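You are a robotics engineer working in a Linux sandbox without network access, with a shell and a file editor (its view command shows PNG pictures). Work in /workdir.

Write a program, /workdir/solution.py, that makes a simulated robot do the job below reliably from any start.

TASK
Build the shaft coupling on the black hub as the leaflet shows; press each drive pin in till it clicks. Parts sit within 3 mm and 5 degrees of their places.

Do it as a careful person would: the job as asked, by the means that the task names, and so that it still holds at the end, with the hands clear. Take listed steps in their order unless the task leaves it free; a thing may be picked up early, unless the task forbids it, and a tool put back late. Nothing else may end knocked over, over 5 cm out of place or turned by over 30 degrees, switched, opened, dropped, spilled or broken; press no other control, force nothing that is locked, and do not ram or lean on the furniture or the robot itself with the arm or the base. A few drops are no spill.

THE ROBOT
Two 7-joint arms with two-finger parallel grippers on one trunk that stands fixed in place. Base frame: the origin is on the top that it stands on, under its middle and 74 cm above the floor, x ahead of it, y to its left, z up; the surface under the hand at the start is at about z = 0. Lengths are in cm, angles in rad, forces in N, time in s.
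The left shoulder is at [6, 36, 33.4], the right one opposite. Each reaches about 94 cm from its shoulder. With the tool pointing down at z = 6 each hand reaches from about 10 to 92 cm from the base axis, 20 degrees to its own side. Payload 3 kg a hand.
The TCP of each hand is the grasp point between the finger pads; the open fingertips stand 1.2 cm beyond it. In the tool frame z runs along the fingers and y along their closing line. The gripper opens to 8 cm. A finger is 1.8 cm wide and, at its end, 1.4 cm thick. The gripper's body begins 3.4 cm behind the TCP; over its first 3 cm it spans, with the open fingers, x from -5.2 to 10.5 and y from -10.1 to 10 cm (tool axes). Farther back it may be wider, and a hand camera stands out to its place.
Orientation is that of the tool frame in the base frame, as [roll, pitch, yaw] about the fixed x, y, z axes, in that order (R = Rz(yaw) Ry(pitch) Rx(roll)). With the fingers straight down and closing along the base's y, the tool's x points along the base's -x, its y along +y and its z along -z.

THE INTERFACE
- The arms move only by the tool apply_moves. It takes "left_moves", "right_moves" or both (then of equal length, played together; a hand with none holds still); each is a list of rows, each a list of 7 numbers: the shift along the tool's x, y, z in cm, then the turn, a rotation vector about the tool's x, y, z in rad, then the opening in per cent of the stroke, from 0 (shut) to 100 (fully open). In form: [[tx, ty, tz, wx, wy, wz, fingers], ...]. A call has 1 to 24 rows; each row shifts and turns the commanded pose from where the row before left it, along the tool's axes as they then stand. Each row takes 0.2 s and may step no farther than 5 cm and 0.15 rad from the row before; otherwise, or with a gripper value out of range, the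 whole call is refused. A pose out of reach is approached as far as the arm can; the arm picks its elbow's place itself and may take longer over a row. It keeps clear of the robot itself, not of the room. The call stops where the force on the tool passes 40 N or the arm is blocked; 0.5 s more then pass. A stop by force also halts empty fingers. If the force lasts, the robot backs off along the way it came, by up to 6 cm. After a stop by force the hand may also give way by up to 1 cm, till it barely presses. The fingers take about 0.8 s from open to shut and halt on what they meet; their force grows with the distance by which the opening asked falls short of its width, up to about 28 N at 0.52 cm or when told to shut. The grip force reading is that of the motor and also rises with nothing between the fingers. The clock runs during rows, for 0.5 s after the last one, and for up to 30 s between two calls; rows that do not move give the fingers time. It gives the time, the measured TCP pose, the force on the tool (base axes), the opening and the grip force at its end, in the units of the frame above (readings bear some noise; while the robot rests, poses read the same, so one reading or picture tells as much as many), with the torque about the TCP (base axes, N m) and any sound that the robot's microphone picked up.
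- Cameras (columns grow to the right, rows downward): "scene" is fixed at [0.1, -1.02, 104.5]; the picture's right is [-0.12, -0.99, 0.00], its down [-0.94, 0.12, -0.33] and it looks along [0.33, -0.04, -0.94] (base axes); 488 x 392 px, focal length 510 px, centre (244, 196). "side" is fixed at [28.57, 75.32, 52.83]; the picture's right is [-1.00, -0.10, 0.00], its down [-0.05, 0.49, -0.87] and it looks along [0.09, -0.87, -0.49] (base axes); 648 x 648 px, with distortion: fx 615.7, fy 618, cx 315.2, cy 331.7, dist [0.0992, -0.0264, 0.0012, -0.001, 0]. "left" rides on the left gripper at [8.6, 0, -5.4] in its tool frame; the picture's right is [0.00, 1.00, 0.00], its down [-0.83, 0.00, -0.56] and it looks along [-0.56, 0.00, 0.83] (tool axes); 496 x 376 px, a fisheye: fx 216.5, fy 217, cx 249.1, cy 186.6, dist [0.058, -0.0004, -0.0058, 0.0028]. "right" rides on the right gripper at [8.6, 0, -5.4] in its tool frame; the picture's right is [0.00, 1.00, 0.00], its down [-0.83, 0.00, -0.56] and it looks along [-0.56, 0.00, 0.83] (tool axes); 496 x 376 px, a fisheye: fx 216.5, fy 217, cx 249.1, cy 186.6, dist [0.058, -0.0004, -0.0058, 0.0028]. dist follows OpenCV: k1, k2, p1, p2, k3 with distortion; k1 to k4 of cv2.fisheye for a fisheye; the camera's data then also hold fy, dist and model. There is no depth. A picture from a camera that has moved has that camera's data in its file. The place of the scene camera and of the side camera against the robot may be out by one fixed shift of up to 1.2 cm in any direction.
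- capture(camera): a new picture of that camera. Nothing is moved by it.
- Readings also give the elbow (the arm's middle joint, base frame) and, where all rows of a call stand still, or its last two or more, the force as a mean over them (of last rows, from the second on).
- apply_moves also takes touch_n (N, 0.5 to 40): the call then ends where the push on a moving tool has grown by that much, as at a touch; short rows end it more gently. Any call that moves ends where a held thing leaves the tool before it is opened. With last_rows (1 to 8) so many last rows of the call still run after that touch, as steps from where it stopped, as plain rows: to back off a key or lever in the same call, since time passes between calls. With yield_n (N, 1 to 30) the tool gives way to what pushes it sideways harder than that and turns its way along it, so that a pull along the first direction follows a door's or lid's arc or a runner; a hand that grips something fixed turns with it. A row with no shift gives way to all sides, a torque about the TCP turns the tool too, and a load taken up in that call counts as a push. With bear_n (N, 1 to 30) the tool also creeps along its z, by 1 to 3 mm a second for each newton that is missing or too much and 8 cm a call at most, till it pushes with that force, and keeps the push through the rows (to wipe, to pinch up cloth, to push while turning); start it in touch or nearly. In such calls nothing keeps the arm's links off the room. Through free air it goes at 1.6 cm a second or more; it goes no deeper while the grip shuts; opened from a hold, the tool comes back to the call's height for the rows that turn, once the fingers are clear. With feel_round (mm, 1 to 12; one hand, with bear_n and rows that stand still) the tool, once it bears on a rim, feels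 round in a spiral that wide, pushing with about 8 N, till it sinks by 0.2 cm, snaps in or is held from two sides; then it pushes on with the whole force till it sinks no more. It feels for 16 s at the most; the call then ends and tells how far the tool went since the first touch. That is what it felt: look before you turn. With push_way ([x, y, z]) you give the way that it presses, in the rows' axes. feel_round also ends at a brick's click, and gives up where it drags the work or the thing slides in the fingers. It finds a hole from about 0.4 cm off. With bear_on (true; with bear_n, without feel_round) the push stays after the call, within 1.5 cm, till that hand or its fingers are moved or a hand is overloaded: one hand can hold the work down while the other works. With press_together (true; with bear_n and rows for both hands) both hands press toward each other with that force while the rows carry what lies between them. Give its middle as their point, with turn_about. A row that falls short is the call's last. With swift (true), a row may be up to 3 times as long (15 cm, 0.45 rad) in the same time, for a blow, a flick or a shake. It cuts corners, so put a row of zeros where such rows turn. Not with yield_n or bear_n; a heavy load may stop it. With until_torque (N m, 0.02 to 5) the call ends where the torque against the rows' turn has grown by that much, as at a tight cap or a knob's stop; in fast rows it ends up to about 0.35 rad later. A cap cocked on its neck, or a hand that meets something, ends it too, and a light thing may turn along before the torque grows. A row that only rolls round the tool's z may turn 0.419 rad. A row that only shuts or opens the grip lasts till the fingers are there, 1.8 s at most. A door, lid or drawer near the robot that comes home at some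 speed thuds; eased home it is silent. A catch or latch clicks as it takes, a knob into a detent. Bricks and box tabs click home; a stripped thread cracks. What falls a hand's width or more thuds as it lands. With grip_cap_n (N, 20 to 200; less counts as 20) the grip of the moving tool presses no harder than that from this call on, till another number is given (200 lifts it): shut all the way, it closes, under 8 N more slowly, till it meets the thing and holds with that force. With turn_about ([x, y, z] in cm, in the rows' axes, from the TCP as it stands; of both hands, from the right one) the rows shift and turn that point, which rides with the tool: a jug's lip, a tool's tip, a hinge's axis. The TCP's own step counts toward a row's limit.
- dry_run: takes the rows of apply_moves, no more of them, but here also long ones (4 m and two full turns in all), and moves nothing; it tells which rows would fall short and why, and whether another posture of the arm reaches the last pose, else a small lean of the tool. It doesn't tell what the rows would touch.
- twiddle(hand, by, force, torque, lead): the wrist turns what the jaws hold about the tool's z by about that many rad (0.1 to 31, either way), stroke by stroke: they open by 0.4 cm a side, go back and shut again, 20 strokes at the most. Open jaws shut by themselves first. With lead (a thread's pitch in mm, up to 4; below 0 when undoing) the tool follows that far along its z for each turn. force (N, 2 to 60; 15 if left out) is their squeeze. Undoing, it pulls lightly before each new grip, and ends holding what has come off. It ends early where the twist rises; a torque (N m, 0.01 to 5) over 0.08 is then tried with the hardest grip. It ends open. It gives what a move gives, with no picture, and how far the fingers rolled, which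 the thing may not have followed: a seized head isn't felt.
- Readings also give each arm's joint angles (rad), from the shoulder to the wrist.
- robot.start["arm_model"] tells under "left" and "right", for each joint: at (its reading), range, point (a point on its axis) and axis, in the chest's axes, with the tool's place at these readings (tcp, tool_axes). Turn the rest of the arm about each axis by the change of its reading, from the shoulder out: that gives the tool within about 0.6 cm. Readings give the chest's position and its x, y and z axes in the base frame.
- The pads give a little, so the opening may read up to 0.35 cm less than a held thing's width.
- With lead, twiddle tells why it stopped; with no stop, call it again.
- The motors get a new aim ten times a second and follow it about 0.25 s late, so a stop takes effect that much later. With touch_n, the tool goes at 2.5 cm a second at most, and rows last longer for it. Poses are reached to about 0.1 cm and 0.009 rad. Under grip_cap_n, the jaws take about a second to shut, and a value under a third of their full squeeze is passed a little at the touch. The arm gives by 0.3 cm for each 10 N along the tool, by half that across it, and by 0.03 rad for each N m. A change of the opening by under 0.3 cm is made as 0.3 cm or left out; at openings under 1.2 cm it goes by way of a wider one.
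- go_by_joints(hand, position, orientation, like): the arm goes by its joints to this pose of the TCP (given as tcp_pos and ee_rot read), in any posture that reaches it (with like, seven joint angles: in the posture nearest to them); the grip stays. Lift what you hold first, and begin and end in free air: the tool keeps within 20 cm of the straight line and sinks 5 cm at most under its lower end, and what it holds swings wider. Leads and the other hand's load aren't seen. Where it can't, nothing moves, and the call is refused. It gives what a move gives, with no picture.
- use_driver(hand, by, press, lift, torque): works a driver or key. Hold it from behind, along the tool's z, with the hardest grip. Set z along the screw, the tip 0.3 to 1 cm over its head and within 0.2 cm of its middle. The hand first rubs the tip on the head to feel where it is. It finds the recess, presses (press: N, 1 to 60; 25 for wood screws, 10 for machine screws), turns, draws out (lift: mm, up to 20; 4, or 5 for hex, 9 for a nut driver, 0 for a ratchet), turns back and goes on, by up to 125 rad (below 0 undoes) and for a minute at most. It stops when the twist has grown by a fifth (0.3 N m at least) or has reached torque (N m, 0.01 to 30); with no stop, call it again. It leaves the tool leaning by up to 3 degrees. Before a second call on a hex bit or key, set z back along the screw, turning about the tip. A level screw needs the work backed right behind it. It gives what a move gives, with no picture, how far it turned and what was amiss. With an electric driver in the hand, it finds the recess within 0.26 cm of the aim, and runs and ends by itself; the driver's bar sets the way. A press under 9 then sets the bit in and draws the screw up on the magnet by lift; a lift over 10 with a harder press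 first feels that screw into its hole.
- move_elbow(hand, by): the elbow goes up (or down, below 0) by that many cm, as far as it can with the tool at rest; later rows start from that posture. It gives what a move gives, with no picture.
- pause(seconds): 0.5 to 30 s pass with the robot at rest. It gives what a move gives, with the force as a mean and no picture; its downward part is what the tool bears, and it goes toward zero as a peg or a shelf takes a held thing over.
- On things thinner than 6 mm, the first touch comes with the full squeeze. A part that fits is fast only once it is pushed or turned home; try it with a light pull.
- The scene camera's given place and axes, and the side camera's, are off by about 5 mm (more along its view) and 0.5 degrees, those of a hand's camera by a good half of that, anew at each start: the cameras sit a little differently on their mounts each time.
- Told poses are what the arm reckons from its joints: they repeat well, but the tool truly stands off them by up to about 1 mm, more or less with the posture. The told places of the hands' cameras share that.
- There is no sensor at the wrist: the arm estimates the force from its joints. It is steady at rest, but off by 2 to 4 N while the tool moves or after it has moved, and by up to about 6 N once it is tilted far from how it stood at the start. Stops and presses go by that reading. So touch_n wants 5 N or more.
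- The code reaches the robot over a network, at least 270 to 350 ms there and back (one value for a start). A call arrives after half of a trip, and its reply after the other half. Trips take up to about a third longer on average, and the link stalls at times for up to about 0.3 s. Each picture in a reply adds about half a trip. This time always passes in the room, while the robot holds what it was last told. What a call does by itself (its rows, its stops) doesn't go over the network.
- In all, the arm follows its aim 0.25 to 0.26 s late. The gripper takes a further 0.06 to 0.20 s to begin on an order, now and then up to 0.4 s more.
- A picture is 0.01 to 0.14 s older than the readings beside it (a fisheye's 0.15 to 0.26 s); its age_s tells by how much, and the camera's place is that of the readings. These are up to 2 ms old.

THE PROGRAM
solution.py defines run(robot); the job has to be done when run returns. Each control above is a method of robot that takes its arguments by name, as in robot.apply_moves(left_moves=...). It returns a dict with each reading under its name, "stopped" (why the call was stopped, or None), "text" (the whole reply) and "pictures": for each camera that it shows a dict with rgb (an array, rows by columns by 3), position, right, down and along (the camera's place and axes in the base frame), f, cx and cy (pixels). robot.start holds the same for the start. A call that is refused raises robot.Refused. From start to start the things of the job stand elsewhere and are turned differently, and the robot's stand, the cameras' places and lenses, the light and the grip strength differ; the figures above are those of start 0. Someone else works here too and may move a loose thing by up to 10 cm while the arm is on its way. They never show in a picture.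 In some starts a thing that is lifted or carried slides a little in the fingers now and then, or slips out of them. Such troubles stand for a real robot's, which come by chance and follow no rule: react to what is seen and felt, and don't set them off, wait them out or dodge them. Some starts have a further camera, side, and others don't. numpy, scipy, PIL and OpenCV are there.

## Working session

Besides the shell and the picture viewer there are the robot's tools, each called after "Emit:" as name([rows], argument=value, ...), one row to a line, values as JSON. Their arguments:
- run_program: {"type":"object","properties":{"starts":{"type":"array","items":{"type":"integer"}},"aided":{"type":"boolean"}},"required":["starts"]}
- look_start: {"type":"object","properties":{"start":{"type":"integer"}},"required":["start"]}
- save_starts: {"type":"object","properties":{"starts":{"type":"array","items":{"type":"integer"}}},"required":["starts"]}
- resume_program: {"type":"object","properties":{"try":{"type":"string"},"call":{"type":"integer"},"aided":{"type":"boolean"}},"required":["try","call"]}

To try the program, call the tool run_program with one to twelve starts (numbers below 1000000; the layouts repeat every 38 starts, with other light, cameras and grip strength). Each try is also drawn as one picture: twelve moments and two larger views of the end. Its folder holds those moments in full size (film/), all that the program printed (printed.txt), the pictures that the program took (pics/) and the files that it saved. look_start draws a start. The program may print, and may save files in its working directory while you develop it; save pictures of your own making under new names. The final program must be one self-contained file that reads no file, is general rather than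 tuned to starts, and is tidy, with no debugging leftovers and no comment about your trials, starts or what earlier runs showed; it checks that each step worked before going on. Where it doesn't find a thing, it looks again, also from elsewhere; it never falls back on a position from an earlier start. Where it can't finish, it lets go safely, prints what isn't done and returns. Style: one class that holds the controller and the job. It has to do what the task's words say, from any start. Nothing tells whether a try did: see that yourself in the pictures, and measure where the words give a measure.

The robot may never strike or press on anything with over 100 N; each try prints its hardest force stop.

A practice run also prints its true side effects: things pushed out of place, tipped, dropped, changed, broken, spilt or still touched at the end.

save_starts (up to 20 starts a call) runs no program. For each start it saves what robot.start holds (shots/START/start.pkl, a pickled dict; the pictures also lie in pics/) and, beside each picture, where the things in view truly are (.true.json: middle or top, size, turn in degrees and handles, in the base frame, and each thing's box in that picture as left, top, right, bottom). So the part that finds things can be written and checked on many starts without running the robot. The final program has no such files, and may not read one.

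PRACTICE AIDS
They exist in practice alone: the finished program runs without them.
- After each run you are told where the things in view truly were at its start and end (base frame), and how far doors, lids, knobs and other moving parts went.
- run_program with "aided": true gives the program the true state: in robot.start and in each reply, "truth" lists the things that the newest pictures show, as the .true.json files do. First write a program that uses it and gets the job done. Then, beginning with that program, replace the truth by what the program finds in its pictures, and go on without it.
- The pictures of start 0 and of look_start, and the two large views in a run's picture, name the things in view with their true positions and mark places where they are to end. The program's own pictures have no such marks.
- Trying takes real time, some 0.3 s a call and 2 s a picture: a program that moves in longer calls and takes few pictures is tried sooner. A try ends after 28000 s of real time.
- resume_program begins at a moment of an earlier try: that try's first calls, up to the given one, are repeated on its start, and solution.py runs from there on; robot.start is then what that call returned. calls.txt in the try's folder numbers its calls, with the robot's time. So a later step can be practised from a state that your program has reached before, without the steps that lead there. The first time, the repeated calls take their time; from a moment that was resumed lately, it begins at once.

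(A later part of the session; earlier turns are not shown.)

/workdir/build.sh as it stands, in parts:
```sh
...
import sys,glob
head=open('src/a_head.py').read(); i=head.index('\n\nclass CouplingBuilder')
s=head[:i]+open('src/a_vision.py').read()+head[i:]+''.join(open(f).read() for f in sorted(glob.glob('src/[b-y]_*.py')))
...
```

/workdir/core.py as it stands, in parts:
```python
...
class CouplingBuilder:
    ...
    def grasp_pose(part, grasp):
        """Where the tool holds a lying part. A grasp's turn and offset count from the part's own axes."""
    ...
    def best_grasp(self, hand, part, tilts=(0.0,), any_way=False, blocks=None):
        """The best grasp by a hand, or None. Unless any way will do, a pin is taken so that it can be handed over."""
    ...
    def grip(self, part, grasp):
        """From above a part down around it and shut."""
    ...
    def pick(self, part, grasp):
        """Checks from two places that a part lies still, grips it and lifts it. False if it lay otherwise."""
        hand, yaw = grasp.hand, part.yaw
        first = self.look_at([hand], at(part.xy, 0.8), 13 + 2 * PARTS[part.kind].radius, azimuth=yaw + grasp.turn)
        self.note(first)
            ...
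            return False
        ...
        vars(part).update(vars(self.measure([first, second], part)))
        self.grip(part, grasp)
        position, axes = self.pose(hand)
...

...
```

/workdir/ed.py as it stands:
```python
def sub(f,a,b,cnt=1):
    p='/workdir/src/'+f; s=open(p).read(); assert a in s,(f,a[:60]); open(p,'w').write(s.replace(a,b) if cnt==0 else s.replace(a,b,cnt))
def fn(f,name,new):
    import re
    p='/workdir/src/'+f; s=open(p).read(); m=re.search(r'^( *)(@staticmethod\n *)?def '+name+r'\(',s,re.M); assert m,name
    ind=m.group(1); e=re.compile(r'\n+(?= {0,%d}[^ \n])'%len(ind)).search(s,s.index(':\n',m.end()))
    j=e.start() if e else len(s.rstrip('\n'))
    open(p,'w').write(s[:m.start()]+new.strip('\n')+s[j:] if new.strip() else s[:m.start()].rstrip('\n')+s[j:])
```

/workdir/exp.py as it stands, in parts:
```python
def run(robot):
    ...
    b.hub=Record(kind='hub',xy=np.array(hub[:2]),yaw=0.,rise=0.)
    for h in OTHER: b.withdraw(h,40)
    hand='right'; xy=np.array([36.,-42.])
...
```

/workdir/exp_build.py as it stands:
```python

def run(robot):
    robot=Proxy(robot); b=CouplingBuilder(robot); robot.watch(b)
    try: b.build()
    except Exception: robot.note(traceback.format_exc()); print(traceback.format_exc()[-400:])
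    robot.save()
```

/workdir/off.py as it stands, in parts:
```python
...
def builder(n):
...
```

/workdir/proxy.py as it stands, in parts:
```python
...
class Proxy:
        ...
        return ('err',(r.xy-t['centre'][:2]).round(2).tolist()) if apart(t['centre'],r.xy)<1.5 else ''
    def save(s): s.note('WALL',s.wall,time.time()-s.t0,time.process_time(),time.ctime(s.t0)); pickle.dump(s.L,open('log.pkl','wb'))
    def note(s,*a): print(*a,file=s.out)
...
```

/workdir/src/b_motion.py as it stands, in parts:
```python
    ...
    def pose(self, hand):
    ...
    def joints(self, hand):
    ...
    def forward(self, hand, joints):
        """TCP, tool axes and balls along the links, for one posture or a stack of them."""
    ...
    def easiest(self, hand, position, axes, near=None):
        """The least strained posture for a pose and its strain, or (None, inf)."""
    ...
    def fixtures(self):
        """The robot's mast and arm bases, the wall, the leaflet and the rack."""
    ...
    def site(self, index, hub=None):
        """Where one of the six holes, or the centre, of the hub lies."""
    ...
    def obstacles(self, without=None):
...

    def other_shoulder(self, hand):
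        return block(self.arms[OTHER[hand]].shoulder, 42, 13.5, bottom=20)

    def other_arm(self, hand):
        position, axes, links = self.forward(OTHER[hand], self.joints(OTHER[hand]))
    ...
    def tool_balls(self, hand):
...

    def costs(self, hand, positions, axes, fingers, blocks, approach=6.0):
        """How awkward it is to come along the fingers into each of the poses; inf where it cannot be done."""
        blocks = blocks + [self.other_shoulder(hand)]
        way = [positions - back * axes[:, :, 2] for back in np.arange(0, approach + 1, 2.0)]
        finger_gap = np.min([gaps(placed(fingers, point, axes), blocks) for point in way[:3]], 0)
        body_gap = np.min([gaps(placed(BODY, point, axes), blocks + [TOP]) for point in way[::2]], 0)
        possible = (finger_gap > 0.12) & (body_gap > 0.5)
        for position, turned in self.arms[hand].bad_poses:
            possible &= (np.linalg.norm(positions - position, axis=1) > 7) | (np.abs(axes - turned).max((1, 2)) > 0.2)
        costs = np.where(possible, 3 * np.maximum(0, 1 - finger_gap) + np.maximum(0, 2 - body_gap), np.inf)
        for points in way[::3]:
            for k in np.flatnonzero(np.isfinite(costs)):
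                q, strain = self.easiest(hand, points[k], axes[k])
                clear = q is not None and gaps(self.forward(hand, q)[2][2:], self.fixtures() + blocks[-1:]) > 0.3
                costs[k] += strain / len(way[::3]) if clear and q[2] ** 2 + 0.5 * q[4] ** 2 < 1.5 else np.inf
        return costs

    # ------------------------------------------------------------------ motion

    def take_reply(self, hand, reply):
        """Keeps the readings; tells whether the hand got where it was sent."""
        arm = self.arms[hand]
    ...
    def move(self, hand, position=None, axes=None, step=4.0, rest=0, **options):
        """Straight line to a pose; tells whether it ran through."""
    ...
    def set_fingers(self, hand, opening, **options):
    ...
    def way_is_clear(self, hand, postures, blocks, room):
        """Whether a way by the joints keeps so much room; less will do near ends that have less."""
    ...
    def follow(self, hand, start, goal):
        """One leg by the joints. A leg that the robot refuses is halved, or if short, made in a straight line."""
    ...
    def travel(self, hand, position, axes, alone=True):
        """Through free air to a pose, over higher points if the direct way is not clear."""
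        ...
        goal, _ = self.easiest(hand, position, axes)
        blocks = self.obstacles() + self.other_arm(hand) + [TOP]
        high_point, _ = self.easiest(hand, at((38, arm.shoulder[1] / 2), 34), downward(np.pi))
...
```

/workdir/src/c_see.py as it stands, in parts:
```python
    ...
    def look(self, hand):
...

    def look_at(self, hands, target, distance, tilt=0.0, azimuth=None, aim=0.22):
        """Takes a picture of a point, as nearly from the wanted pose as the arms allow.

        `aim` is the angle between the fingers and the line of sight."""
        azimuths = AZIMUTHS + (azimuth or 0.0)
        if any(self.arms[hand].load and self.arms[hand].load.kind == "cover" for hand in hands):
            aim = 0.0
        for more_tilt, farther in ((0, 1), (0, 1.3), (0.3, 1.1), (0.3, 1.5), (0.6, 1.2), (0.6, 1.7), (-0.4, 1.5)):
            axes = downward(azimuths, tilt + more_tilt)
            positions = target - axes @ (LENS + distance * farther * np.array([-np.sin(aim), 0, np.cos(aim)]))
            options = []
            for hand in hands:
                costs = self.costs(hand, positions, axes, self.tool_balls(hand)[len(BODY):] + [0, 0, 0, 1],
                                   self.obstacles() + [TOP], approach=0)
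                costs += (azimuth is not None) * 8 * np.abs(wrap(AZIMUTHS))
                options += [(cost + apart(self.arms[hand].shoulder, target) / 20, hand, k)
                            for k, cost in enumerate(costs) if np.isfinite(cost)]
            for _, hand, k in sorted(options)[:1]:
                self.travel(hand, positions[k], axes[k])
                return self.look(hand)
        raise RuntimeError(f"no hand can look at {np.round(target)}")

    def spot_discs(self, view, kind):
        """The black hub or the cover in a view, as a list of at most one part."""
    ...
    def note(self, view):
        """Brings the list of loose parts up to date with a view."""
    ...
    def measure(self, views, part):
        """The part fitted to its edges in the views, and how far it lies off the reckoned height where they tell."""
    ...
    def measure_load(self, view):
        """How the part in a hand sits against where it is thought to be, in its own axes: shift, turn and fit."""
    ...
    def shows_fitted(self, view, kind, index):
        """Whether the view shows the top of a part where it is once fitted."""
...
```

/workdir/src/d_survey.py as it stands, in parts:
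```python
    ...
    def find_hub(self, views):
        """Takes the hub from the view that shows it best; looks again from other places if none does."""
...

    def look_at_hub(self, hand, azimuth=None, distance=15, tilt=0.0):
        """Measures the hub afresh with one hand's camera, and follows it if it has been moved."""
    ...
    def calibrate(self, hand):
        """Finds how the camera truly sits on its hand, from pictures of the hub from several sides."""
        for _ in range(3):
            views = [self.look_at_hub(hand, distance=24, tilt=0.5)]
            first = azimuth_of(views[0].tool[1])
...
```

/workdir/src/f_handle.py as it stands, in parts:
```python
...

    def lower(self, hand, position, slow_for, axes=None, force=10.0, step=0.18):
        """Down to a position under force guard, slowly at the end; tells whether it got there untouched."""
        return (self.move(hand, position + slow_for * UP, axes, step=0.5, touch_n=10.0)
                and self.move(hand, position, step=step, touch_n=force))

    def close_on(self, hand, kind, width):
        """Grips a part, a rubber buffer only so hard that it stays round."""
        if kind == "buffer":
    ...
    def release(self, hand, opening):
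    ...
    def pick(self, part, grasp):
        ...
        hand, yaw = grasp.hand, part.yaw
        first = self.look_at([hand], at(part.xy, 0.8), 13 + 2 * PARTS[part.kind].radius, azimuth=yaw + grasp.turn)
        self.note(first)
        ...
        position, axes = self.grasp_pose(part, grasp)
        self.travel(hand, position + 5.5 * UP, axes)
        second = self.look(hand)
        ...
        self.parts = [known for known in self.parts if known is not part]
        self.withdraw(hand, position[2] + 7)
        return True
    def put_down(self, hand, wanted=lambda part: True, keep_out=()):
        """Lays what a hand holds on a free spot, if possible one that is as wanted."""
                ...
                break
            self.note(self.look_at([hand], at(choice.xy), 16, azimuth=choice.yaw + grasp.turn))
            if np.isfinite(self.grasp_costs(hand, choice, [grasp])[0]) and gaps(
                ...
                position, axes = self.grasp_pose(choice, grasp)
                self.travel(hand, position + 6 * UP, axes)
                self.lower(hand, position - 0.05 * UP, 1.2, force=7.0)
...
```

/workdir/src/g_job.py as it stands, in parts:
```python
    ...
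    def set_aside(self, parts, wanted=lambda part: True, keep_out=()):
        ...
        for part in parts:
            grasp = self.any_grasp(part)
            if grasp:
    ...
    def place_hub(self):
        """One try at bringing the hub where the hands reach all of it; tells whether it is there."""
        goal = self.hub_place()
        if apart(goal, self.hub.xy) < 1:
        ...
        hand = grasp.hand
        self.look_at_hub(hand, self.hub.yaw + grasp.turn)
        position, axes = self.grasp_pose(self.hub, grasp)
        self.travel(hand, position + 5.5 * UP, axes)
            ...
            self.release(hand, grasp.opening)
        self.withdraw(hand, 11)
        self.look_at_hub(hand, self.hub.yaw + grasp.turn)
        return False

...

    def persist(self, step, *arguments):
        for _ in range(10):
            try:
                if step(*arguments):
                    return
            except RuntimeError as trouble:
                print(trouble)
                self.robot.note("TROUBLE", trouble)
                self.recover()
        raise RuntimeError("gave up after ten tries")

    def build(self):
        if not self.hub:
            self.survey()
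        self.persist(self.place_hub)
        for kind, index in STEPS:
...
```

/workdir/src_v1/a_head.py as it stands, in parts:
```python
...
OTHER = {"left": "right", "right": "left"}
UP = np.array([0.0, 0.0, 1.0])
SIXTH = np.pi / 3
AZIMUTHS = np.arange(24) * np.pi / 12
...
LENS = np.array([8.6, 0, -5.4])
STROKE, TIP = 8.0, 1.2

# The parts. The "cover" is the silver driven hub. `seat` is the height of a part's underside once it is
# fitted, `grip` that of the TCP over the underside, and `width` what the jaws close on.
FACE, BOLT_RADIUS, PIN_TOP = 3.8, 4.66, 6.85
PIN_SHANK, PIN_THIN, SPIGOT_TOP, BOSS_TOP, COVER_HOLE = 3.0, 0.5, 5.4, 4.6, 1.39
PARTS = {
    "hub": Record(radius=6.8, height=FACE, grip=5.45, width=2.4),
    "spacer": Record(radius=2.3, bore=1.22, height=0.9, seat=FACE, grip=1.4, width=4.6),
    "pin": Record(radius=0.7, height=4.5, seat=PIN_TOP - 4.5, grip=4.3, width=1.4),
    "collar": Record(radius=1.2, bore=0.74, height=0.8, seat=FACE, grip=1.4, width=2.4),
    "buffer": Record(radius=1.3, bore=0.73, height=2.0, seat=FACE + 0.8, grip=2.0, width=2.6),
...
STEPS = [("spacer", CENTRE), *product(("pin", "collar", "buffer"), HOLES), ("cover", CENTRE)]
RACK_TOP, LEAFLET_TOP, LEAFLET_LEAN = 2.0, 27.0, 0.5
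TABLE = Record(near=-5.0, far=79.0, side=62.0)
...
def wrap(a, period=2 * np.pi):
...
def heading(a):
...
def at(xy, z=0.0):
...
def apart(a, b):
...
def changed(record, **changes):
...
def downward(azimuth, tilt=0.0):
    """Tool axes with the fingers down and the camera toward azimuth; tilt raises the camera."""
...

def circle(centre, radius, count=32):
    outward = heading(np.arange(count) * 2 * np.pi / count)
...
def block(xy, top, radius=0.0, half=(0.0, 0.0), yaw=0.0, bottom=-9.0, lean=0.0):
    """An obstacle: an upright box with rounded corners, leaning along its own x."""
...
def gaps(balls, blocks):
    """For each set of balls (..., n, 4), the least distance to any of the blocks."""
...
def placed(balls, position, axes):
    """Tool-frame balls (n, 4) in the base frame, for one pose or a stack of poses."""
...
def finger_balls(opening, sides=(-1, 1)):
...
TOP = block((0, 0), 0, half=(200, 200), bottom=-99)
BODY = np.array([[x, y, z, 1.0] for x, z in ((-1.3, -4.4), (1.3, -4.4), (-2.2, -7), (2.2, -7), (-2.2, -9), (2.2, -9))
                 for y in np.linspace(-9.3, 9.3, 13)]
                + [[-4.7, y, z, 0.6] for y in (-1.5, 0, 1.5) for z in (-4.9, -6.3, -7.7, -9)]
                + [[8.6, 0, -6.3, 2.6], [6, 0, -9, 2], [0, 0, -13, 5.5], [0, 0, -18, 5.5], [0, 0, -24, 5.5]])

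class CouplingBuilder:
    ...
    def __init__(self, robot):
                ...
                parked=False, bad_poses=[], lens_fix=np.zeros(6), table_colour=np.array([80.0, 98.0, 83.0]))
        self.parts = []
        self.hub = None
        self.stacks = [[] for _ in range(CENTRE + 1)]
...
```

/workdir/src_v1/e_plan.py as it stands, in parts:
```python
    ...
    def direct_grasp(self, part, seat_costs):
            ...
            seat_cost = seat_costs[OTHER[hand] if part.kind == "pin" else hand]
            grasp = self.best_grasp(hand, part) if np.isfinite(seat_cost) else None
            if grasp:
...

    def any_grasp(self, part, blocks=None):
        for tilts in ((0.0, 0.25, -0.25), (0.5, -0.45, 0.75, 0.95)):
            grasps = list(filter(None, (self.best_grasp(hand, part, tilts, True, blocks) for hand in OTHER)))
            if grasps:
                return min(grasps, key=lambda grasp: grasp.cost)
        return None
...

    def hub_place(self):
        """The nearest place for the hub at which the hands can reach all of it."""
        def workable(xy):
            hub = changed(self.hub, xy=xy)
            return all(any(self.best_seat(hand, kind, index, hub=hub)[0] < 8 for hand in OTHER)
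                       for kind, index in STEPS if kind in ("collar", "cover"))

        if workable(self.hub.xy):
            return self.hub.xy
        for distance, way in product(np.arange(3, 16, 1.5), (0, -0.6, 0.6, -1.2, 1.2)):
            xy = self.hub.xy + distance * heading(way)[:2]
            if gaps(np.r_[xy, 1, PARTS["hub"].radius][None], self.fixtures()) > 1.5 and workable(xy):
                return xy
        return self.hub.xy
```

```bash
cd /workdir; cat > e1.py <<'E'
from ed import *
sub('a_head.py','''+ [[8.6, 0, -6.3, 2.6], [6, 0, -9, 2], [0, 0, -13, 5.5], [0, 0, -18, 5.5], [0, 0, -24, 5.5]])''',
'''+ [[8.4, y, -6.9, 2.1] for y in (-0.8, 0.8)]
                + [[6, 0, -9, 2], [0, 0, -13, 5.5], [0, 0, -18, 5.5], [0, 0, -24, 5.5]])''')
fn('b_motion.py','other_shoulder','''
    def arm_blocks(self, hand, joints):
        """An arm as an obstacle for the other one."""
        position, axes, links = self.forward(hand, joints)
        balls = np.concatenate([links, placed(BODY[:-6:4], position, axes), placed(BODY[-5:], position, axes)])
        return ([block(self.arms[hand].shoulder, 42, 13.5, bottom=20)]
                + [block(b, b[2] + b[3], b[3], bottom=b[2] - b[3]) for b in balls])
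''')
fn('b_motion.py','other_arm','')
sub('b_motion.py','self.other_arm(hand)','self.arm_blocks(OTHER[hand], self.joints(OTHER[hand]))')
fn('b_motion.py','costs','''
    def costs(self, hand, positions, axes, fingers, blocks, approach=6.0):
        """How awkward it is to come along the fingers into each of the poses; inf where it cannot be done."""
        way = [positions - back * axes[:, :, 2] for back in np.arange(0, approach + 1, 2.0)]
        other = self.arms[OTHER[hand]].resting
        guarded = [block(arm.shoulder, 42, SELF_GUARD) for arm in self.arms.values()] + other
        finger_gap = np.min([gaps(placed(fingers, point, axes), blocks) for point in way[:3]], 0)
        body_gap = np.min([gaps(placed(BODY, point, axes), blocks + guarded) for point in way[::2]], 0)
        body_gap = np.minimum(body_gap, 0.35 + gaps(placed(BODY, positions, axes), [TOP]))
        possible = (finger_gap > 0.12) & (body_gap > 0.5)
        for position, turned in self.arms[hand].bad_poses:
            possible &= (np.linalg.norm(positions - position, axis=1) > 7) | (np.abs(axes - turned).max((1, 2)) > 0.2)
        costs = np.where(possible, 3 * np.maximum(0, 1 - finger_gap) + np.maximum(0, 2 - body_gap), np.inf)
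        for points in way[::3]:
            for k in np.flatnonzero(np.isfinite(costs)):
                q, strain = self.easiest(hand, points[k], axes[k])
                natural = q is not None and q[2] ** 2 + 0.5 * q[4] ** 2 < 1.5
                clear = natural and gaps(self.forward(hand, q)[2][2:], self.fixtures() + other) > 0.3
                costs[k] += strain / len(way[::3]) if clear else np.inf
        return costs
''')
fn('b_motion.py','park','''
    def rest_pose(self, hand):
        side = np.sign(self.arms[hand].shoulder[1])
        return at(self.arms[hand].shoulder + [32, 22 * side, 0], 44), downward(np.pi + 0.5 * side)

    def park(self, hand):
        if not self.arms[hand].parked:
            self.travel(hand, *self.rest_pose(hand), alone=False)
            self.arms[hand].parked = True
''')
sub('a_head.py','''        self.parts = []
''','''            self.arms[hand].resting = self.arm_blocks(hand, self.easiest(hand, *self.rest_pose(hand))[0])
        self.parts = []
''')
sub('a_head.py','STROKE, TIP = 8.0, 1.2\n','STROKE, TIP = 8.0, 1.2\nSELF_GUARD = 10.3  # the robot keeps its hands this far from a shoulder\'s axis\n')
E
python3 e1.py; ./build.sh; cat > t.py <<'E'
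from off import *
b=builder(0); b.leaflet=block((90,0),LEAFLET_TOP,half=(20,20)); b.hub=None
sh=b.arms['left'].shoulder
print(b.easiest('left',*b.rest_pose('left')))
for ang in (-1.55,-1.0,-.2,.5):
  for r in (11,12,13,14.5,16,19,22,25,28):
    xy=sh[:2]+r*heading(ang)[:2]; p=Record(kind='collar',xy=xy,yaw=0.); out=[]
    for h in OTHER:
        for tilts in (0,.25,.5,.65,.8,.9,-.25,-.45,-.6):
            g=b.best_grasp(h,p,[tilts],True,b.fixtures())
            if g: out.append('%s%.2f:%.1f'%(h[0],g.tilt,g.cost-4*abs(g.tilt)))
    print(ang,r,xy.round(0),*out)
E
python3 t.py
```

```text
(array([-0.578, -0.542, -0.02 ,  2.325, -0.01 ,  1.359, -0.092]), np.float64(0.00044074669699519723))
-1.55 11 [ 6. 25.]
-1.55 12 [ 6. 24.]
-1.55 13 [ 6. 23.]
-1.55 14.5 [ 6. 22.] l0.80:1.7 l0.90:2.0
-1.55 16 [ 6. 20.] l0.65:2.0 l0.80:1.6 l0.90:2.1 l-0.60:2.9 r-0.25:1.0
-1.55 19 [ 6. 17.] l0.50:1.9 l0.65:1.4 l0.80:1.6 l0.90:2.1 l-0.60:2.2 r0.25:1.9 r0.50:1.1 r0.80:1.7 r0.90:2.2 r-0.25:0.3 r-0.45:1.1
-1.55 22 [ 6. 14.] l0.80:2.0 l0.90:2.2 r0.00:0.9 r0.25:1.2 r0.50:1.1 r0.65:0.8 r0.80:1.2 r0.90:1.7 r-0.25:1.2 r-0.45:1.2 r-0.60:1.5
-1.55 25 [ 7. 11.] l0.65:2.4 l0.80:1.9 l0.90:2.1 l-0.60:2.9 r0.25:1.2 r0.50:0.2 r0.65:0.2 r0.80:0.9 r0.90:1.6 r-0.25:0.1 r-0.45:0.1 r-0.60:1.4
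-1.55 28 [7. 8.] l0.65:2.0 l0.80:1.7 l0.90:1.9 l-0.60:2.6 r0.50:1.0 r0.65:0.6 r0.80:0.9 r0.90:1.5 r-0.45:0.1 r-0.60:1.3
-1.0 11 [12. 27.]
-1.0 12 [12. 26.]
-1.0 13 [13. 25.] l0.90:2.1 r0.90:2.5 r-0.60:1.9
-1.0 14.5 [14. 24.] l0.80:1.5 l0.90:1.9 r0.80:1.5 r0.90:1.9 r-0.45:0.8 r-0.60:1.6
-1.0 16 [15. 23.] l0.65:2.0 l0.80:1.3 l0.90:1.8 l-0.60:2.9 r0.65:1.1 r0.80:1.2 r0.90:1.7 r-0.25:0.6 r-0.45:0.3 r-0.60:1.6
-1.0 19 [16. 20.] l0.50:1.8 l0.65:0.7 l0.80:1.1 l0.90:1.6 l-0.60:2.1 r0.25:0.0 r0.50:0.3 r0.65:0.2 r0.80:1.0 r0.90:1.6 r-0.25:0.0 r-0.45:0.2 r-0.60:1.5
-1.0 22 [18. 17.] l0.50:0.8 l0.65:0.4 l0.80:0.9 l0.90:1.5 l-0.45:1.1 l-0.60:1.8 r0.00:0.0 r0.25:0.0 r0.50:0.1 r0.65:0.1 r0.80:0.8 r0.90:1.5 r-0.25:0.0 r-0.45:0.1 r-0.60:1.3
-1.0 25 [20. 15.] l0.50:0.5 l0.65:0.2 l0.80:0.8 l0.90:1.5 l-0.45:0.7 l-0.60:1.6 r0.00:0.0 r0.25:0.0 r0.50:0.0 r0.65:0.0 r0.80:0.7 r0.90:1.5 r-0.25:0.0 r-0.45:0.0 r-0.60:1.3
-1.0 28 [21. 12.] l0.25:0.8 l0.50:0.3 l0.65:0.1 l0.80:0.7 l0.90:1.4 l-0.25:0.8 l-0.45:0.4 l-0.60:1.4 r0.00:0.0 r0.25:0.0 r0.50:0.0 r0.65:0.0 r0.80:0.7 r0.90:1.5 r-0.25:0.0 r-0.45:0.0 r-0.60:1.3
-0.2 11 [17. 34.]
-0.2 12 [18. 34.]
-0.2 13 [19. 33.] l0.90:2.1 r0.90:1.8 r-0.60:1.4
-0.2 14.5 [20. 33.] l0.80:1.6 l0.90:1.9 r0.80:1.1 r0.90:1.8 r-0.45:0.6 r-0.60:1.4
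-0.2 16 [22. 33.] l0.65:2.0 l0.80:1.3 l0.90:1.8 l-0.60:2.9 r0.65:1.2 r0.80:0.9 r0.90:1.8 r-0.45:0.1 r-0.60:1.4
-0.2 19 [25. 32.] l0.50:1.7 l0.65:0.7 l0.80:1.1 l0.90:1.6 l-0.60:2.1 r0.25:0.3 r0.50:0.1 r0.65:0.1 r0.80:1.0 r0.90:1.7 r-0.25:0.0 r-0.45:0.0 r-0.60:1.4
-0.2 22 [28. 32.] l0.50:0.8 l0.65:0.4 l0.80:0.9 l0.90:1.5 l-0.45:1.0 l-0.60:1.8 r0.00:0.0 r0.25:0.0 r0.50:0.1 r0.65:0.1 r0.80:1.0 r0.90:1.7 r-0.25:0.0 r-0.45:0.1 r-0.60:1.4
-0.2 25 [31. 31.] l0.50:0.5 l0.65:0.2 l0.80:0.8 l0.90:1.5 l-0.45:0.7 l-0.60:1.6 r0.00:0.0 r0.25:0.0 r0.50:0.1 r0.65:0.2 r0.80:1.0 r0.90:1.8 r-0.25:0.0 r-0.45:0.0 r-0.60:1.4
-0.2 28 [33. 30.] l0.25:0.8 l0.50:0.3 l0.65:0.1 l0.80:0.7 l0.90:1.4 l-0.25:0.8 l-0.45:0.4 l-0.60:1.4 r0.00:0.0 r0.25:0.0 r0.50:0.0 r0.65:0.2 r0.80:1.0 r0.90:1.8 r-0.25:0.0 r-0.45:0.0 r-0.60:1.4
0.5 11 [16. 41.]
0.5 12 [17. 42.]
0.5 13 [17. 42.] l0.90:2.1
0.5 14.5 [19. 43.] l0.80:1.5 l0.90:1.9
0.5 16 [20. 44.] l0.65:2.0 l0.80:1.3 l0.90:1.8 l-0.60:3.0
0.5 19 [23. 45.] l0.50:1.8 l0.65:0.7 l0.80:1.1 l0.90:1.6 l-0.60:2.1 r0.90:2.1
0.5 22 [25. 47.] l0.50:0.8 l0.65:0.4 l0.80:0.9 l0.90:1.5 l-0.45:1.3 l-0.60:1.8 r0.50:4.3 r0.90:2.2
0.5 25 [28. 48.] l0.50:0.5 l0.65:0.2 l0.80:0.8 l0.90:1.5 l-0.45:0.6 l-0.60:1.6 r0.65:1.7 r0.80:2.2 r0.90:2.7
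0.5 28 [31. 49.] l0.25:0.9 l0.50:0.3 l0.65:0.1 l0.80:0.7 l0.90:1.4 l-0.25:1.0 l-0.45:0.4 l-0.60:1.4
```

```bash
cd /workdir; cat > e1.py <<'E'
from ed import *
sub('a_head.py','RACK_TOP, LEAFLET_TOP','FREE_HEIGHT = 10.5\nTILTS = (0.0, 0.25, -0.25, 0.5, -0.45, 0.65, -0.6, 0.8, 0.88, 0.95)\nRACK_TOP, LEAFLET_TOP')
fn('b_motion.py','travel','''
    def route(self, hand, position, axes):
        """Postures that lead through free air to a pose, over higher points if need be; None if there is no way."""
        start, here = self.joints(hand), self.pose(hand)
        goal, _ = self.easiest(hand, position, axes)
        blocks = self.obstacles() + self.arm_blocks(OTHER[hand], self.joints(OTHER[hand])) + [TOP]
        high_point, _ = self.easiest(hand, at((40, self.arms[hand].shoulder[1] / 2), 30), downward(np.pi))
        low_ways = (0, 0, False), (0, 6, False), (6, 0, False), (6, 6, False)
        high_ways = (0, 14, False), (14, 0, False), (14, 14, False), (0, 0, True), (14, 14, True), (25, 25, True)
        ways = [*product((3.0, 1.5), low_ways), *product((3.0, 1.5), high_ways), *product([0.6], low_ways + high_ways)]
        for room, (out_here, out_there, detour) in ways * (goal is not None):
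            route = [start]
            if out_here:
                route.append(self.easiest(hand, here[0] + out_here * way_out(here[1]), here[1], start)[0])
            if detour:
                route.append(high_point)
            if out_there:
                route.append(self.easiest(hand, position + out_there * way_out(axes), axes, goal)[0])
            route = [q for q in route if q is not None] + [goal]
            if self.way_is_clear(hand, route, blocks, room):
                return route
        return None

    def travel(self, hand, position, axes, alone=True):
        """Goes to a pose, by default after the other arm has made way."""
        if alone:
            self.park(OTHER[hand])
        route = self.route(hand, position, axes)
        if not route:
            self.arms[hand].bad_poses.append((position, axes))
            raise RuntimeError(f"the {hand} arm finds no way to {np.round(position)}")
        for start, goal in zip(route, route[1:]):
            self.follow(hand, start, goal)
''')
sub('a_head.py','def circle(','''def way_out(axes):
    """The way in which a hand leaves the table: back along its fingers and upward."""
    return (UP - axes[:, 2]) / np.linalg.norm(UP - axes[:, 2])


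def circle(''')
fn('b_motion.py','withdraw','''
    def withdraw(self, hand, z=FREE_HEIGHT):
        """Back along the fingers up to a height."""
        position, axes = self.arms[hand].aim
        back = -axes[:, 2] if axes[2, 2] < -0.5 else UP
        if position[2] < z - 0.1 and not self.move(hand, position + back * (z - position[2]) / back[2], step=2.5):
            raise RuntimeError(f"the {hand} hand is caught on something")
''')
fn('c_see.py','look_at','''
    def look_at(self, hands, target, distance, tilt=0.0, azimuth=None, aim=0.22):
        """Takes a picture of a point, as nearly from the wanted pose as the arms allow.

        `aim` is the least angle between the fingers and the line of sight."""
        azimuths = AZIMUTHS + (azimuth or 0.0)
        for more_tilt, farther in ((0, 1), (0, 1.3), (0.3, 1.1), (0.3, 1.5), (0.6, 1.2), (0.6, 1.7), (-0.4, 1.5)):
            axes, angle = downward(azimuths, tilt + more_tilt), max(aim, 0.55 * (tilt + more_tilt))
            positions = target - axes @ (LENS + distance * farther * np.array([-np.sin(angle), 0, np.cos(angle)]))
            options = []
            for hand in hands:
                costs = self.costs(hand, positions, axes, self.tool_balls(hand)[len(BODY):] + [0, 0, 0, 1],
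                                   self.obstacles(), approach=0)
                costs += (azimuth is not None) * 8 * np.abs(wrap(AZIMUTHS)) + apart(self.arms[hand].shoulder, target) / 20
                options += [(cost, hand, k) for k, cost in enumerate(costs) if np.isfinite(cost) and positions[k, 2] > 5]
            for _, hand, k in sorted(options)[:3]:
                self.park(OTHER[hand])
                if self.route(hand, positions[k], axes[k]):
                    self.travel(hand, positions[k], axes[k])
                    return self.look(hand)
        raise RuntimeError(f"no hand can look at {np.round(target)}")
''')
fn('d_survey.py','look_at_hub','''
    def look_at_hub(self, hand, azimuth=None, distance=15, tilt=0.0, aim=0.22):
        """Measures the hub afresh with one hand's camera, and follows it if it has been moved."""
        for _ in range(4):
            view = self.look_at([hand], at(self.hub.xy, FACE), distance, tilt, azimuth, aim)
            guesses = [self.hub] + [changed(hub, yaw=self.hub.yaw + wrap(hub.yaw - self.hub.yaw, SIXTH))
                                    for hub in self.spot_discs(view, "hub") if apart(hub.xy, self.hub.xy) > 0.3]
            hub = max((self.measure([view], guess) for guess in guesses), key=lambda hub: hub.fit)
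            if hub.fit < 0.4:
                self.find_hub([self.look_at([hand], at(self.hub.xy), 36, 0.55, aim=0.55)])
                continue
            moved, self.hub = apart(hub.xy, self.hub.xy), hub
            if moved < 1.0:
                return view
        raise RuntimeError("the black hub cannot be made out")
''')
sub('d_survey.py','distance=24, tilt=0.5)','distance=24, tilt=0.5, aim=0.5)')
fn('e_plan.py','best_grasp','''
    def best_grasp(self, hand, part, any_way=False, blocks=None):
        """The best grasp by a hand, or None. Unless any way will do, it suits the part's way to its place."""
        shape = PARTS[part.kind]
        slides = (0.0, -0.55, 0.55) if any_way else (0.0,)
        if part.kind != "pin":
            families = [(shape.width, list(product(AZIMUTHS, slides)))]
        elif not any_way:
            families = [(shape.width, [(0.0, 0.4)])]
        else:
            families = [(shape.width, [(turn, x * np.cos(turn)) for turn in (0, np.pi) for x in (-2.3, -1.6, -0.6, 0.5)]),
                        (2 * PIN_THIN, [(0.0, 2.0), (np.pi, -2.0)]),
                        (shape.height, list(product((-np.pi / 2, np.pi / 2), slides)))]
        best = None
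        for tilt, (width, holds), play in product(TILTS if any_way else TILTS[:1], families, (1.5, 0.7)):
            least = 4 * abs(tilt) + 1.5 * (play < 1)
            lowest = gaps(placed(np.r_[BODY, finger_balls(width)], np.zeros(3), downward(0.0, tilt)), [TOP])
            height = max(0.17 - lowest, 0 if part.kind == "pin" else shape.grip)
            grasps = [Record(hand=hand, turn=turn, tilt=tilt, width=width, opening=width + play,
                             offset=at(slide * heading(turn), height), cost=least + 0.5 * abs(slide))
                      for turn, slide in holds if slide * tilt < 0.15]
            if grasps and least < (best.cost if best else np.inf):
                for grasp, cost in zip(grasps, self.grasp_costs(hand, part, grasps, blocks)):
                    grasp.cost += cost
                    if grasp.cost < (best.cost if best else np.inf):
                        best = grasp
        return best
''')
fn('e_plan.py','any_grasp','''
    def any_grasp(self, part, blocks=None):
        grasps = filter(None, (self.best_grasp(hand, part, True, blocks) for hand in OTHER))
        return min(grasps, key=lambda grasp: grasp.cost, default=None)
''')
fn('e_plan.py','hub_place','''
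    def hub_place(self):
        """The nearest place for the hub at which the hands have room to work on all of it."""
        def workable(xy, spare):
            hub = changed(self.hub, xy=xy)
            return (all(apart(arm.shoulder, xy) > 29 + spare for arm in self.arms.values())
                    and all(any(self.best_seat(hand, kind, index, hub=hub)[0] < 5.5 - spare for hand in OTHER)
                            for kind, index in STEPS if kind in ("collar", "cover")))

        if workable(self.hub.xy, 0):
            return self.hub.xy
        for distance, way in product(np.arange(3, 18, 1.5), (0, -0.5, 0.5, -1.0, 1.0, -1.5, 1.5)):
            path = np.linspace(self.hub.xy, self.hub.xy + distance * heading(way)[:2], 6)
            if gaps(np.c_[path[2:], np.tile([1, PARTS["hub"].radius], (4, 1))], self.fixtures()) > 1 and workable(path[-1], 1):
                return path[-1]
        return self.hub.xy
''')
fn('f_handle.py','lower','''
    def lower(self, hand, position, slow_for, axes=None, force=10.0, step=0.18):
        """Along the fingers to a position under force guard, slowly at the end; tells whether it got there untouched."""
        axes = self.arms[hand].aim[1] if axes is None else axes
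        return (self.move(hand, position - slow_for * axes[:, 2], axes, step=0.5, touch_n=10.0)
                and self.move(hand, position, step=step, touch_n=force))
''')
sub('f_handle.py','13 + 2 * PARTS[part.kind].radius, azimuth=yaw + grasp.turn)','13 + 2 * PARTS[part.kind].radius + 6 * abs(grasp.tilt),\n                             grasp.tilt, yaw + grasp.turn)')
sub('f_handle.py','position + 5.5 * UP','position - 5.5 * axes[:, 2]')
sub('f_handle.py','self.withdraw(hand, position[2] + 7)','self.withdraw(hand)',0)
sub('f_handle.py','position + 6 * UP','position - 6 * axes[:, 2]')
sub('f_handle.py','at(choice.xy), 16, azimuth=choice.yaw + grasp.turn))','at(choice.xy), 18, 0.6 * grasp.tilt, choice.yaw + grasp.turn))')
fn('f_handle.py','seat','''
    def thread(self, hand, kind, home):
        """Brings a held part down into its place, feeling for the way in; tells how far it stays short of home."""
        def short():
            return self.pose(hand)[0][2] - home[2]

        entry = {"spacer": SPIGOT_TOP, "pin": FACE}.get(kind, PIN_TOP) - PARTS[kind].seat
        if kind == "pin":
            self.lower(hand, home + 0.6 * UP, entry, force=8.0)
        else:
            self.lower(hand, home - 0.2 * UP, entry + 0.9, force=12.0)
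        self.robot.note("SHORT", kind, self.clicked, np.round(self.pose(hand)[0] - home, 2))
        if short() > entry - 0.7:
            self.move(hand, rest=4, bear_n=12.0, feel_round=4.0)
        if short() > entry - 0.5:
            raise RuntimeError(f"the {kind} does not find its way in")
        if kind == "pin" and not self.clicked:
            self.move(hand, at(self.arms[hand].aim[0], home[2] - 0.9), step=0.13, touch_n=28.0)
        elif kind != "pin" and short() > 0.2:
            self.move(hand, at(self.arms[hand].aim[0], home[2] - 0.5), step=0.18, touch_n=18.0)
        return short()

    def press(self, hand, kind, index):
        """Presses a part on the hub down with the fingertips; tells how far it then stands proud."""
        shape = PARTS[kind]
        height = BOSS_TOP if kind == "cover" else shape.height
        top = at(self.site(index), self.hub.rise + shape.seat + height + TIP)
        self.withdraw(hand, max(FREE_HEIGHT, top[2] + 2.5))
        self.set_fingers(hand, {"pin": 0, "cover": 1.5}.get(kind) if kind in ("pin", "cover") else 2 * shape.bore + 0.35)
        self.lower(hand, top - 1.2 * UP, 2.6, force=32.0 if kind == "pin" else 15.0, step=0.13)
        proud = self.pose(hand)[0][2] - top[2]
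        self.robot.note("PRESS", kind, index, self.clicked, round(proud, 2))
        return proud

    def seat(self, hand, index):
        """Puts what a hand holds in its place on the hub and makes sure by touch and sight that it is home."""
        load = self.arms[hand].load
        kind, shape = load.kind, PARTS[load.kind]
        turns = np.arange(6) * SIXTH + load.grasp.turn if kind == "cover" else AZIMUTHS
        cost, azimuth = self.best_seat(hand, kind, index, turns)
        if np.isinf(cost):
            raise RuntimeError(f"the {hand} hand cannot reach the {kind}'s place")
        turn = azimuth - self.hub.yaw
        view = self.look_at_hub(hand, azimuth, *((17, 0.0, 0.0) if kind == "cover" else ()))
        if kind != "pin":
            shift, twist, fit = self.measure_load(view)
            self.robot.note("INHAND", kind, np.round(load.base, 2), np.round(load.axes @ shift, 2), round(twist, 3), round(fit, 2))
            if kind == "cover":
                load.base, turn = load.base + load.axes @ shift, turn - twist
        axes = downward(self.hub.yaw + turn)
        home = at(self.site(index), shape.seat + self.hub.rise) - axes @ load.base
        self.travel(hand, home + (PIN_TOP + 1.5 - shape.seat) * UP, axes)
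        self.clicked = False
        short = self.thread(hand, kind, home)
        self.release(hand, shape.width + 0.6)
        self.stacks[index].append(kind)
        for _ in range(2):
            if not (self.clicked if kind == "pin" else short < 0.2):
                short = self.press(hand, kind, index)
        self.withdraw(hand, FREE_HEIGHT + 3 * (kind == "cover"))
        if kind == "cover":
            view = self.look_at([hand], at(self.hub.xy, FACE), 18, azimuth=azimuth)
        else:
            view = self.look_at_hub(hand, azimuth)
        self.robot.note("SHOWS", kind, index, self.clicked, round(short, 2), [round(float(self.shows_fitted(view, kind, i)), 1) for i in range(7) if (kind, i) in STEPS], self.robot.fitted(kind, self.site(index)))
''')
sub('g_job.py','position + 5.5 * UP','position - 5.5 * axes[:, 2]')
sub('g_job.py','''        self.withdraw(hand, 11)
        self.look_at_hub(hand, self.hub.yaw + grasp.turn)
''','''        self.withdraw(hand)
        for hand in OTHER:
            self.calibrate(hand)
''')
sub('g_job.py','''        self.look_at_hub(hand, self.hub.yaw + grasp.turn)
''','''        self.look_at_hub(hand, self.hub.yaw + grasp.turn, tilt=grasp.tilt)
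''')
fn('g_job.py','recover','''
    def clear_hands(self):
        """Brings both hands into free air, empty."""
        for hand, arm in self.arms.items():
            if not arm.load and self.reading[hand + "_grip_force"] > 3 and self.reading[hand + "_width"] > 0.3:
                self.release(hand, self.reading[hand + "_width"] + 1.2)
            self.withdraw(hand)
        for hand, arm in self.arms.items():
            if arm.load:
                self.put_down(hand)
''')
fn('g_job.py','persist','''
    def persist(self, step, *arguments):
        """Tries a step till it tells that it is done."""
        for arm in self.arms.values():
            arm.bad_poses = []
        for _ in range(12):
            try:
                self.clear_hands()
                if step(*arguments):
                    return
            except RuntimeError as trouble:
                print(trouble)
                self.robot.note("TROUBLE", trouble)
        raise RuntimeError("gave up after twelve tries")
''')
sub('e_plan.py','self.best_grasp(hand, part) if','self.best_grasp(hand, part) if')
s=open('proxy.py').read()
if 'def fitted' not in s:
    s=s.replace("    def save(s):","""    def fitted(s,kind,xy):
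        T=[t for t in s.truth or [] if {'cover':'driven'}.get(kind,kind) in t['name'] and apart(t['centre'],xy)<3]
        return [(np.round(np.array(t['centre'])-at(xy),2).tolist(),t['tilt']) for t in T]
    def save(s):""")
    open('proxy.py','w').write(s)
E
python3 e1.py; cp exp_build.py exp.py; ./build.sh proxy.py exp.py; cat > t.py <<'E'
from off import *
b=builder(0); b.leaflet=block((90,0),LEAFLET_TOP,half=(20,20)); b.hub=None
sh=b.arms['left'].shoulder
rng=np.random.default_rng(0)
for ang in (-1.3,-.8,-.2,.5):
  for r in (11.5,12,12.5,13.5,15,18):
    xy=sh[:2]+r*heading(ang)[:2]; out=[]; t=time.time()
    for kind,yaw in [('collar',0)]+[('pin',ang+y) for y in np.arange(8)*np.pi/4+.05]:
        g=b.any_grasp(Record(kind=kind,xy=xy,yaw=yaw),b.fixtures())
        out.append('%s%.2f/%.1f'%(g.hand[0],g.tilt,g.width) if g else '-')
    print(ang,r,xy.round(0),*out,round(time.time()-t,1))
E
python3 t.py
```

```text
-1.3 11.5 [ 9. 25.] - l0.88/1.0 l0.95/1.0 - - l0.88/1.4 l0.95/1.4 - - 2.7
-1.3 12 [ 9. 24.] l0.95/2.4 l0.95/1.4 l0.95/1.0 l0.95/4.5 - l0.88/1.4 r0.88/1.4 l0.95/4.5 - 2.8
-1.3 12.5 [ 9. 24.] l0.88/2.4 l0.80/1.0 r0.88/1.0 l0.95/4.5 - l0.80/1.4 r-0.60/1.4 l0.95/4.5 - 2.7
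-1.3 13.5 [10. 23.] r-0.45/2.4 r-0.25/1.0 r-0.45/1.0 l0.88/4.5 r0.88/4.5 r-0.25/1.4 r-0.45/1.4 l0.88/4.5 r0.88/4.5 2.7
-1.3 15 [10. 22.] r-0.25/2.4 r-0.25/1.0 r-0.45/1.0 r-0.25/4.5 r-0.60/4.5 r-0.25/1.4 r-0.45/1.4 r-0.25/4.5 r-0.60/4.5 2.2
-1.3 18 [11. 19.] r-0.25/2.4 r-0.25/1.4 r-0.25/1.4 r-0.25/4.5 r-0.25/4.5 r-0.25/1.4 r-0.25/1.4 r-0.25/4.5 r-0.25/4.5 1.8
-0.8 11.5 [14. 28.] - r-0.60/1.0 r0.95/1.0 - l0.95/1.4 r-0.45/1.4 r0.95/1.4 - l0.95/1.0 2.6
-0.8 12 [14. 27.] r-0.60/2.4 r-0.45/1.0 r0.95/1.0 r-0.60/4.5 l0.88/1.4 r-0.45/1.4 r0.88/1.4 r-0.60/4.5 l0.88/1.0 2.5
-0.8 12.5 [15. 27.] r-0.60/2.4 r-0.45/1.0 r0.88/1.0 r-0.60/4.5 r-0.45/1.4 r-0.45/1.4 r-0.60/1.4 r-0.60/4.5 r-0.45/1.0 2.4
-0.8 13.5 [15. 26.] r-0.45/2.4 r-0.25/1.0 r-0.45/1.0 r-0.45/4.5 r-0.45/1.4 r-0.45/1.4 r-0.45/1.4 r-0.45/4.5 r-0.45/1.0 2.2
-0.8 15 [16. 25.] r-0.45/2.4 r-0.25/1.0 r-0.45/4.5 r-0.45/4.5 r-0.25/1.4 r-0.25/1.4 r-0.45/1.4 r-0.45/4.5 r-0.25/1.0 1.9
-0.8 18 [19. 23.] r-0.25/2.4 r-0.25/1.4 r-0.25/4.5 r-0.25/4.5 r-0.25/1.4 r-0.25/1.4 r-0.25/4.5 r-0.25/4.5 r-0.25/1.4 1.6
-0.2 11.5 [17. 34.] - r-0.60/1.0 l0.95/1.0 - r-0.60/1.4 r-0.60/1.4 l0.95/1.4 - l0.95/1.0 2.5
-0.2 12 [18. 34.] r-0.60/2.4 r-0.60/1.0 l0.95/1.0 r-0.60/4.5 r-0.60/1.4 r-0.60/1.4 l0.88/1.4 r-0.60/4.5 r-0.60/1.0 2.4
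-0.2 12.5 [18. 34.] r-0.60/2.4 r-0.60/1.4 l0.95/4.5 r-0.60/4.5 r-0.45/1.4 r-0.45/1.4 l0.95/4.5 r-0.60/4.5 r-0.45/1.0 2.5
-0.2 13.5 [19. 33.] r-0.60/2.4 r-0.45/1.0 r-0.60/4.5 r-0.60/4.5 r-0.45/1.4 r-0.45/1.4 r-0.60/4.5 r-0.60/4.5 r-0.45/1.0 2.4
-0.2 15 [21. 33.] r-0.45/2.4 r-0.45/1.4 r-0.45/4.5 r-0.45/4.5 r-0.25/1.4 r-0.45/1.4 r-0.45/4.5 r-0.45/4.5 r-0.25/1.0 2.0
-0.2 18 [24. 32.] r-0.25/2.4 r-0.25/1.4 r-0.25/4.5 r-0.25/4.5 r-0.25/1.4 r-0.25/1.4 r-0.25/4.5 r-0.25/4.5 r-0.25/1.4 1.6
0.5 11.5 [16. 42.] - l0.88/1.0 l0.95/1.0 - l0.95/1.4 l0.88/1.4 l0.95/1.4 - l0.95/1.0 2.5
0.5 12 [17. 42.] l0.95/2.4 l0.95/1.4 l0.95/1.0 l0.95/4.5 l0.88/1.4 l0.88/1.4 l0.88/1.4 l0.95/4.5 l0.88/1.0 2.6
0.5 12.5 [17. 42.] l0.95/2.4 l0.80/1.0 l0.95/4.5 l0.95/4.5 l0.88/1.4 l0.80/1.4 l0.95/4.5 l0.95/4.5 l0.95/1.4 2.7
0.5 13.5 [18. 42.] l0.88/2.4 l0.80/1.0 l0.88/4.5 l0.88/4.5 l0.88/1.4 l0.80/1.4 l0.88/4.5 l0.88/4.5 l0.80/1.0 2.9
0.5 15 [19. 43.] l0.80/2.4 l0.65/1.0 l0.80/4.5 l0.80/4.5 l0.80/1.4 l0.65/1.4 l0.80/4.5 l0.80/4.5 l0.80/1.4 2.9
0.5 18 [22. 45.] l0.65/2.4 l0.65/1.4 l0.65/4.5 l0.65/4.5 l0.65/4.5 l0.65/1.4 l0.65/4.5 l0.65/4.5 l0.65/4.5 3.0
```

```bash
cd /workdir; cat > e1.py <<'E'
from ed import *
sub('e_plan.py','least = 4 * abs(tilt) + 1.5 * (play < 1)','least = max(4 * tilt, -9 * tilt) + 1.5 * (play < 1)')
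s=open('src/f_handle.py').read(); i=s.index('        hand, yaw = grasp.hand, part.yaw'); j=s.index('        self.grip(part, grasp)')
open('src/f_handle.py','w').write(s[:i]+'''        hand, yaw, tilt = grasp.hand, part.yaw, max(grasp.tilt, 0)
        first = self.look_at([hand], at(part.xy, 0.8), 13 + 2 * PARTS[part.kind].radius + 6 * tilt, tilt, yaw + grasp.turn)
        self.note(first)
        if (not any(part is known for known in self.parts) or abs(wrap(part.yaw - yaw)) > 1
                or np.isinf(self.grasp_costs(hand, part, [grasp])[0])):
            return False
        position, axes = self.grasp_pose(part, grasp)
        self.travel(hand, position - 5.5 * axes[:, 2], axes)
        if grasp.tilt > -0.3:
            second = self.look(hand)
            again = self.measure([second], part)
            if again.fit < 0.3 or apart(again.xy, part.xy) > 0.4:
                self.note(second)
                return False
            vars(part).update(vars(self.measure([first, second], part)))
'''+s[j:])
E
python3 e1.py; ./build.sh proxy.py exp.py; python3 -m pyflakes core.py 2>/dev/null | head
```

```text
(no output)
```

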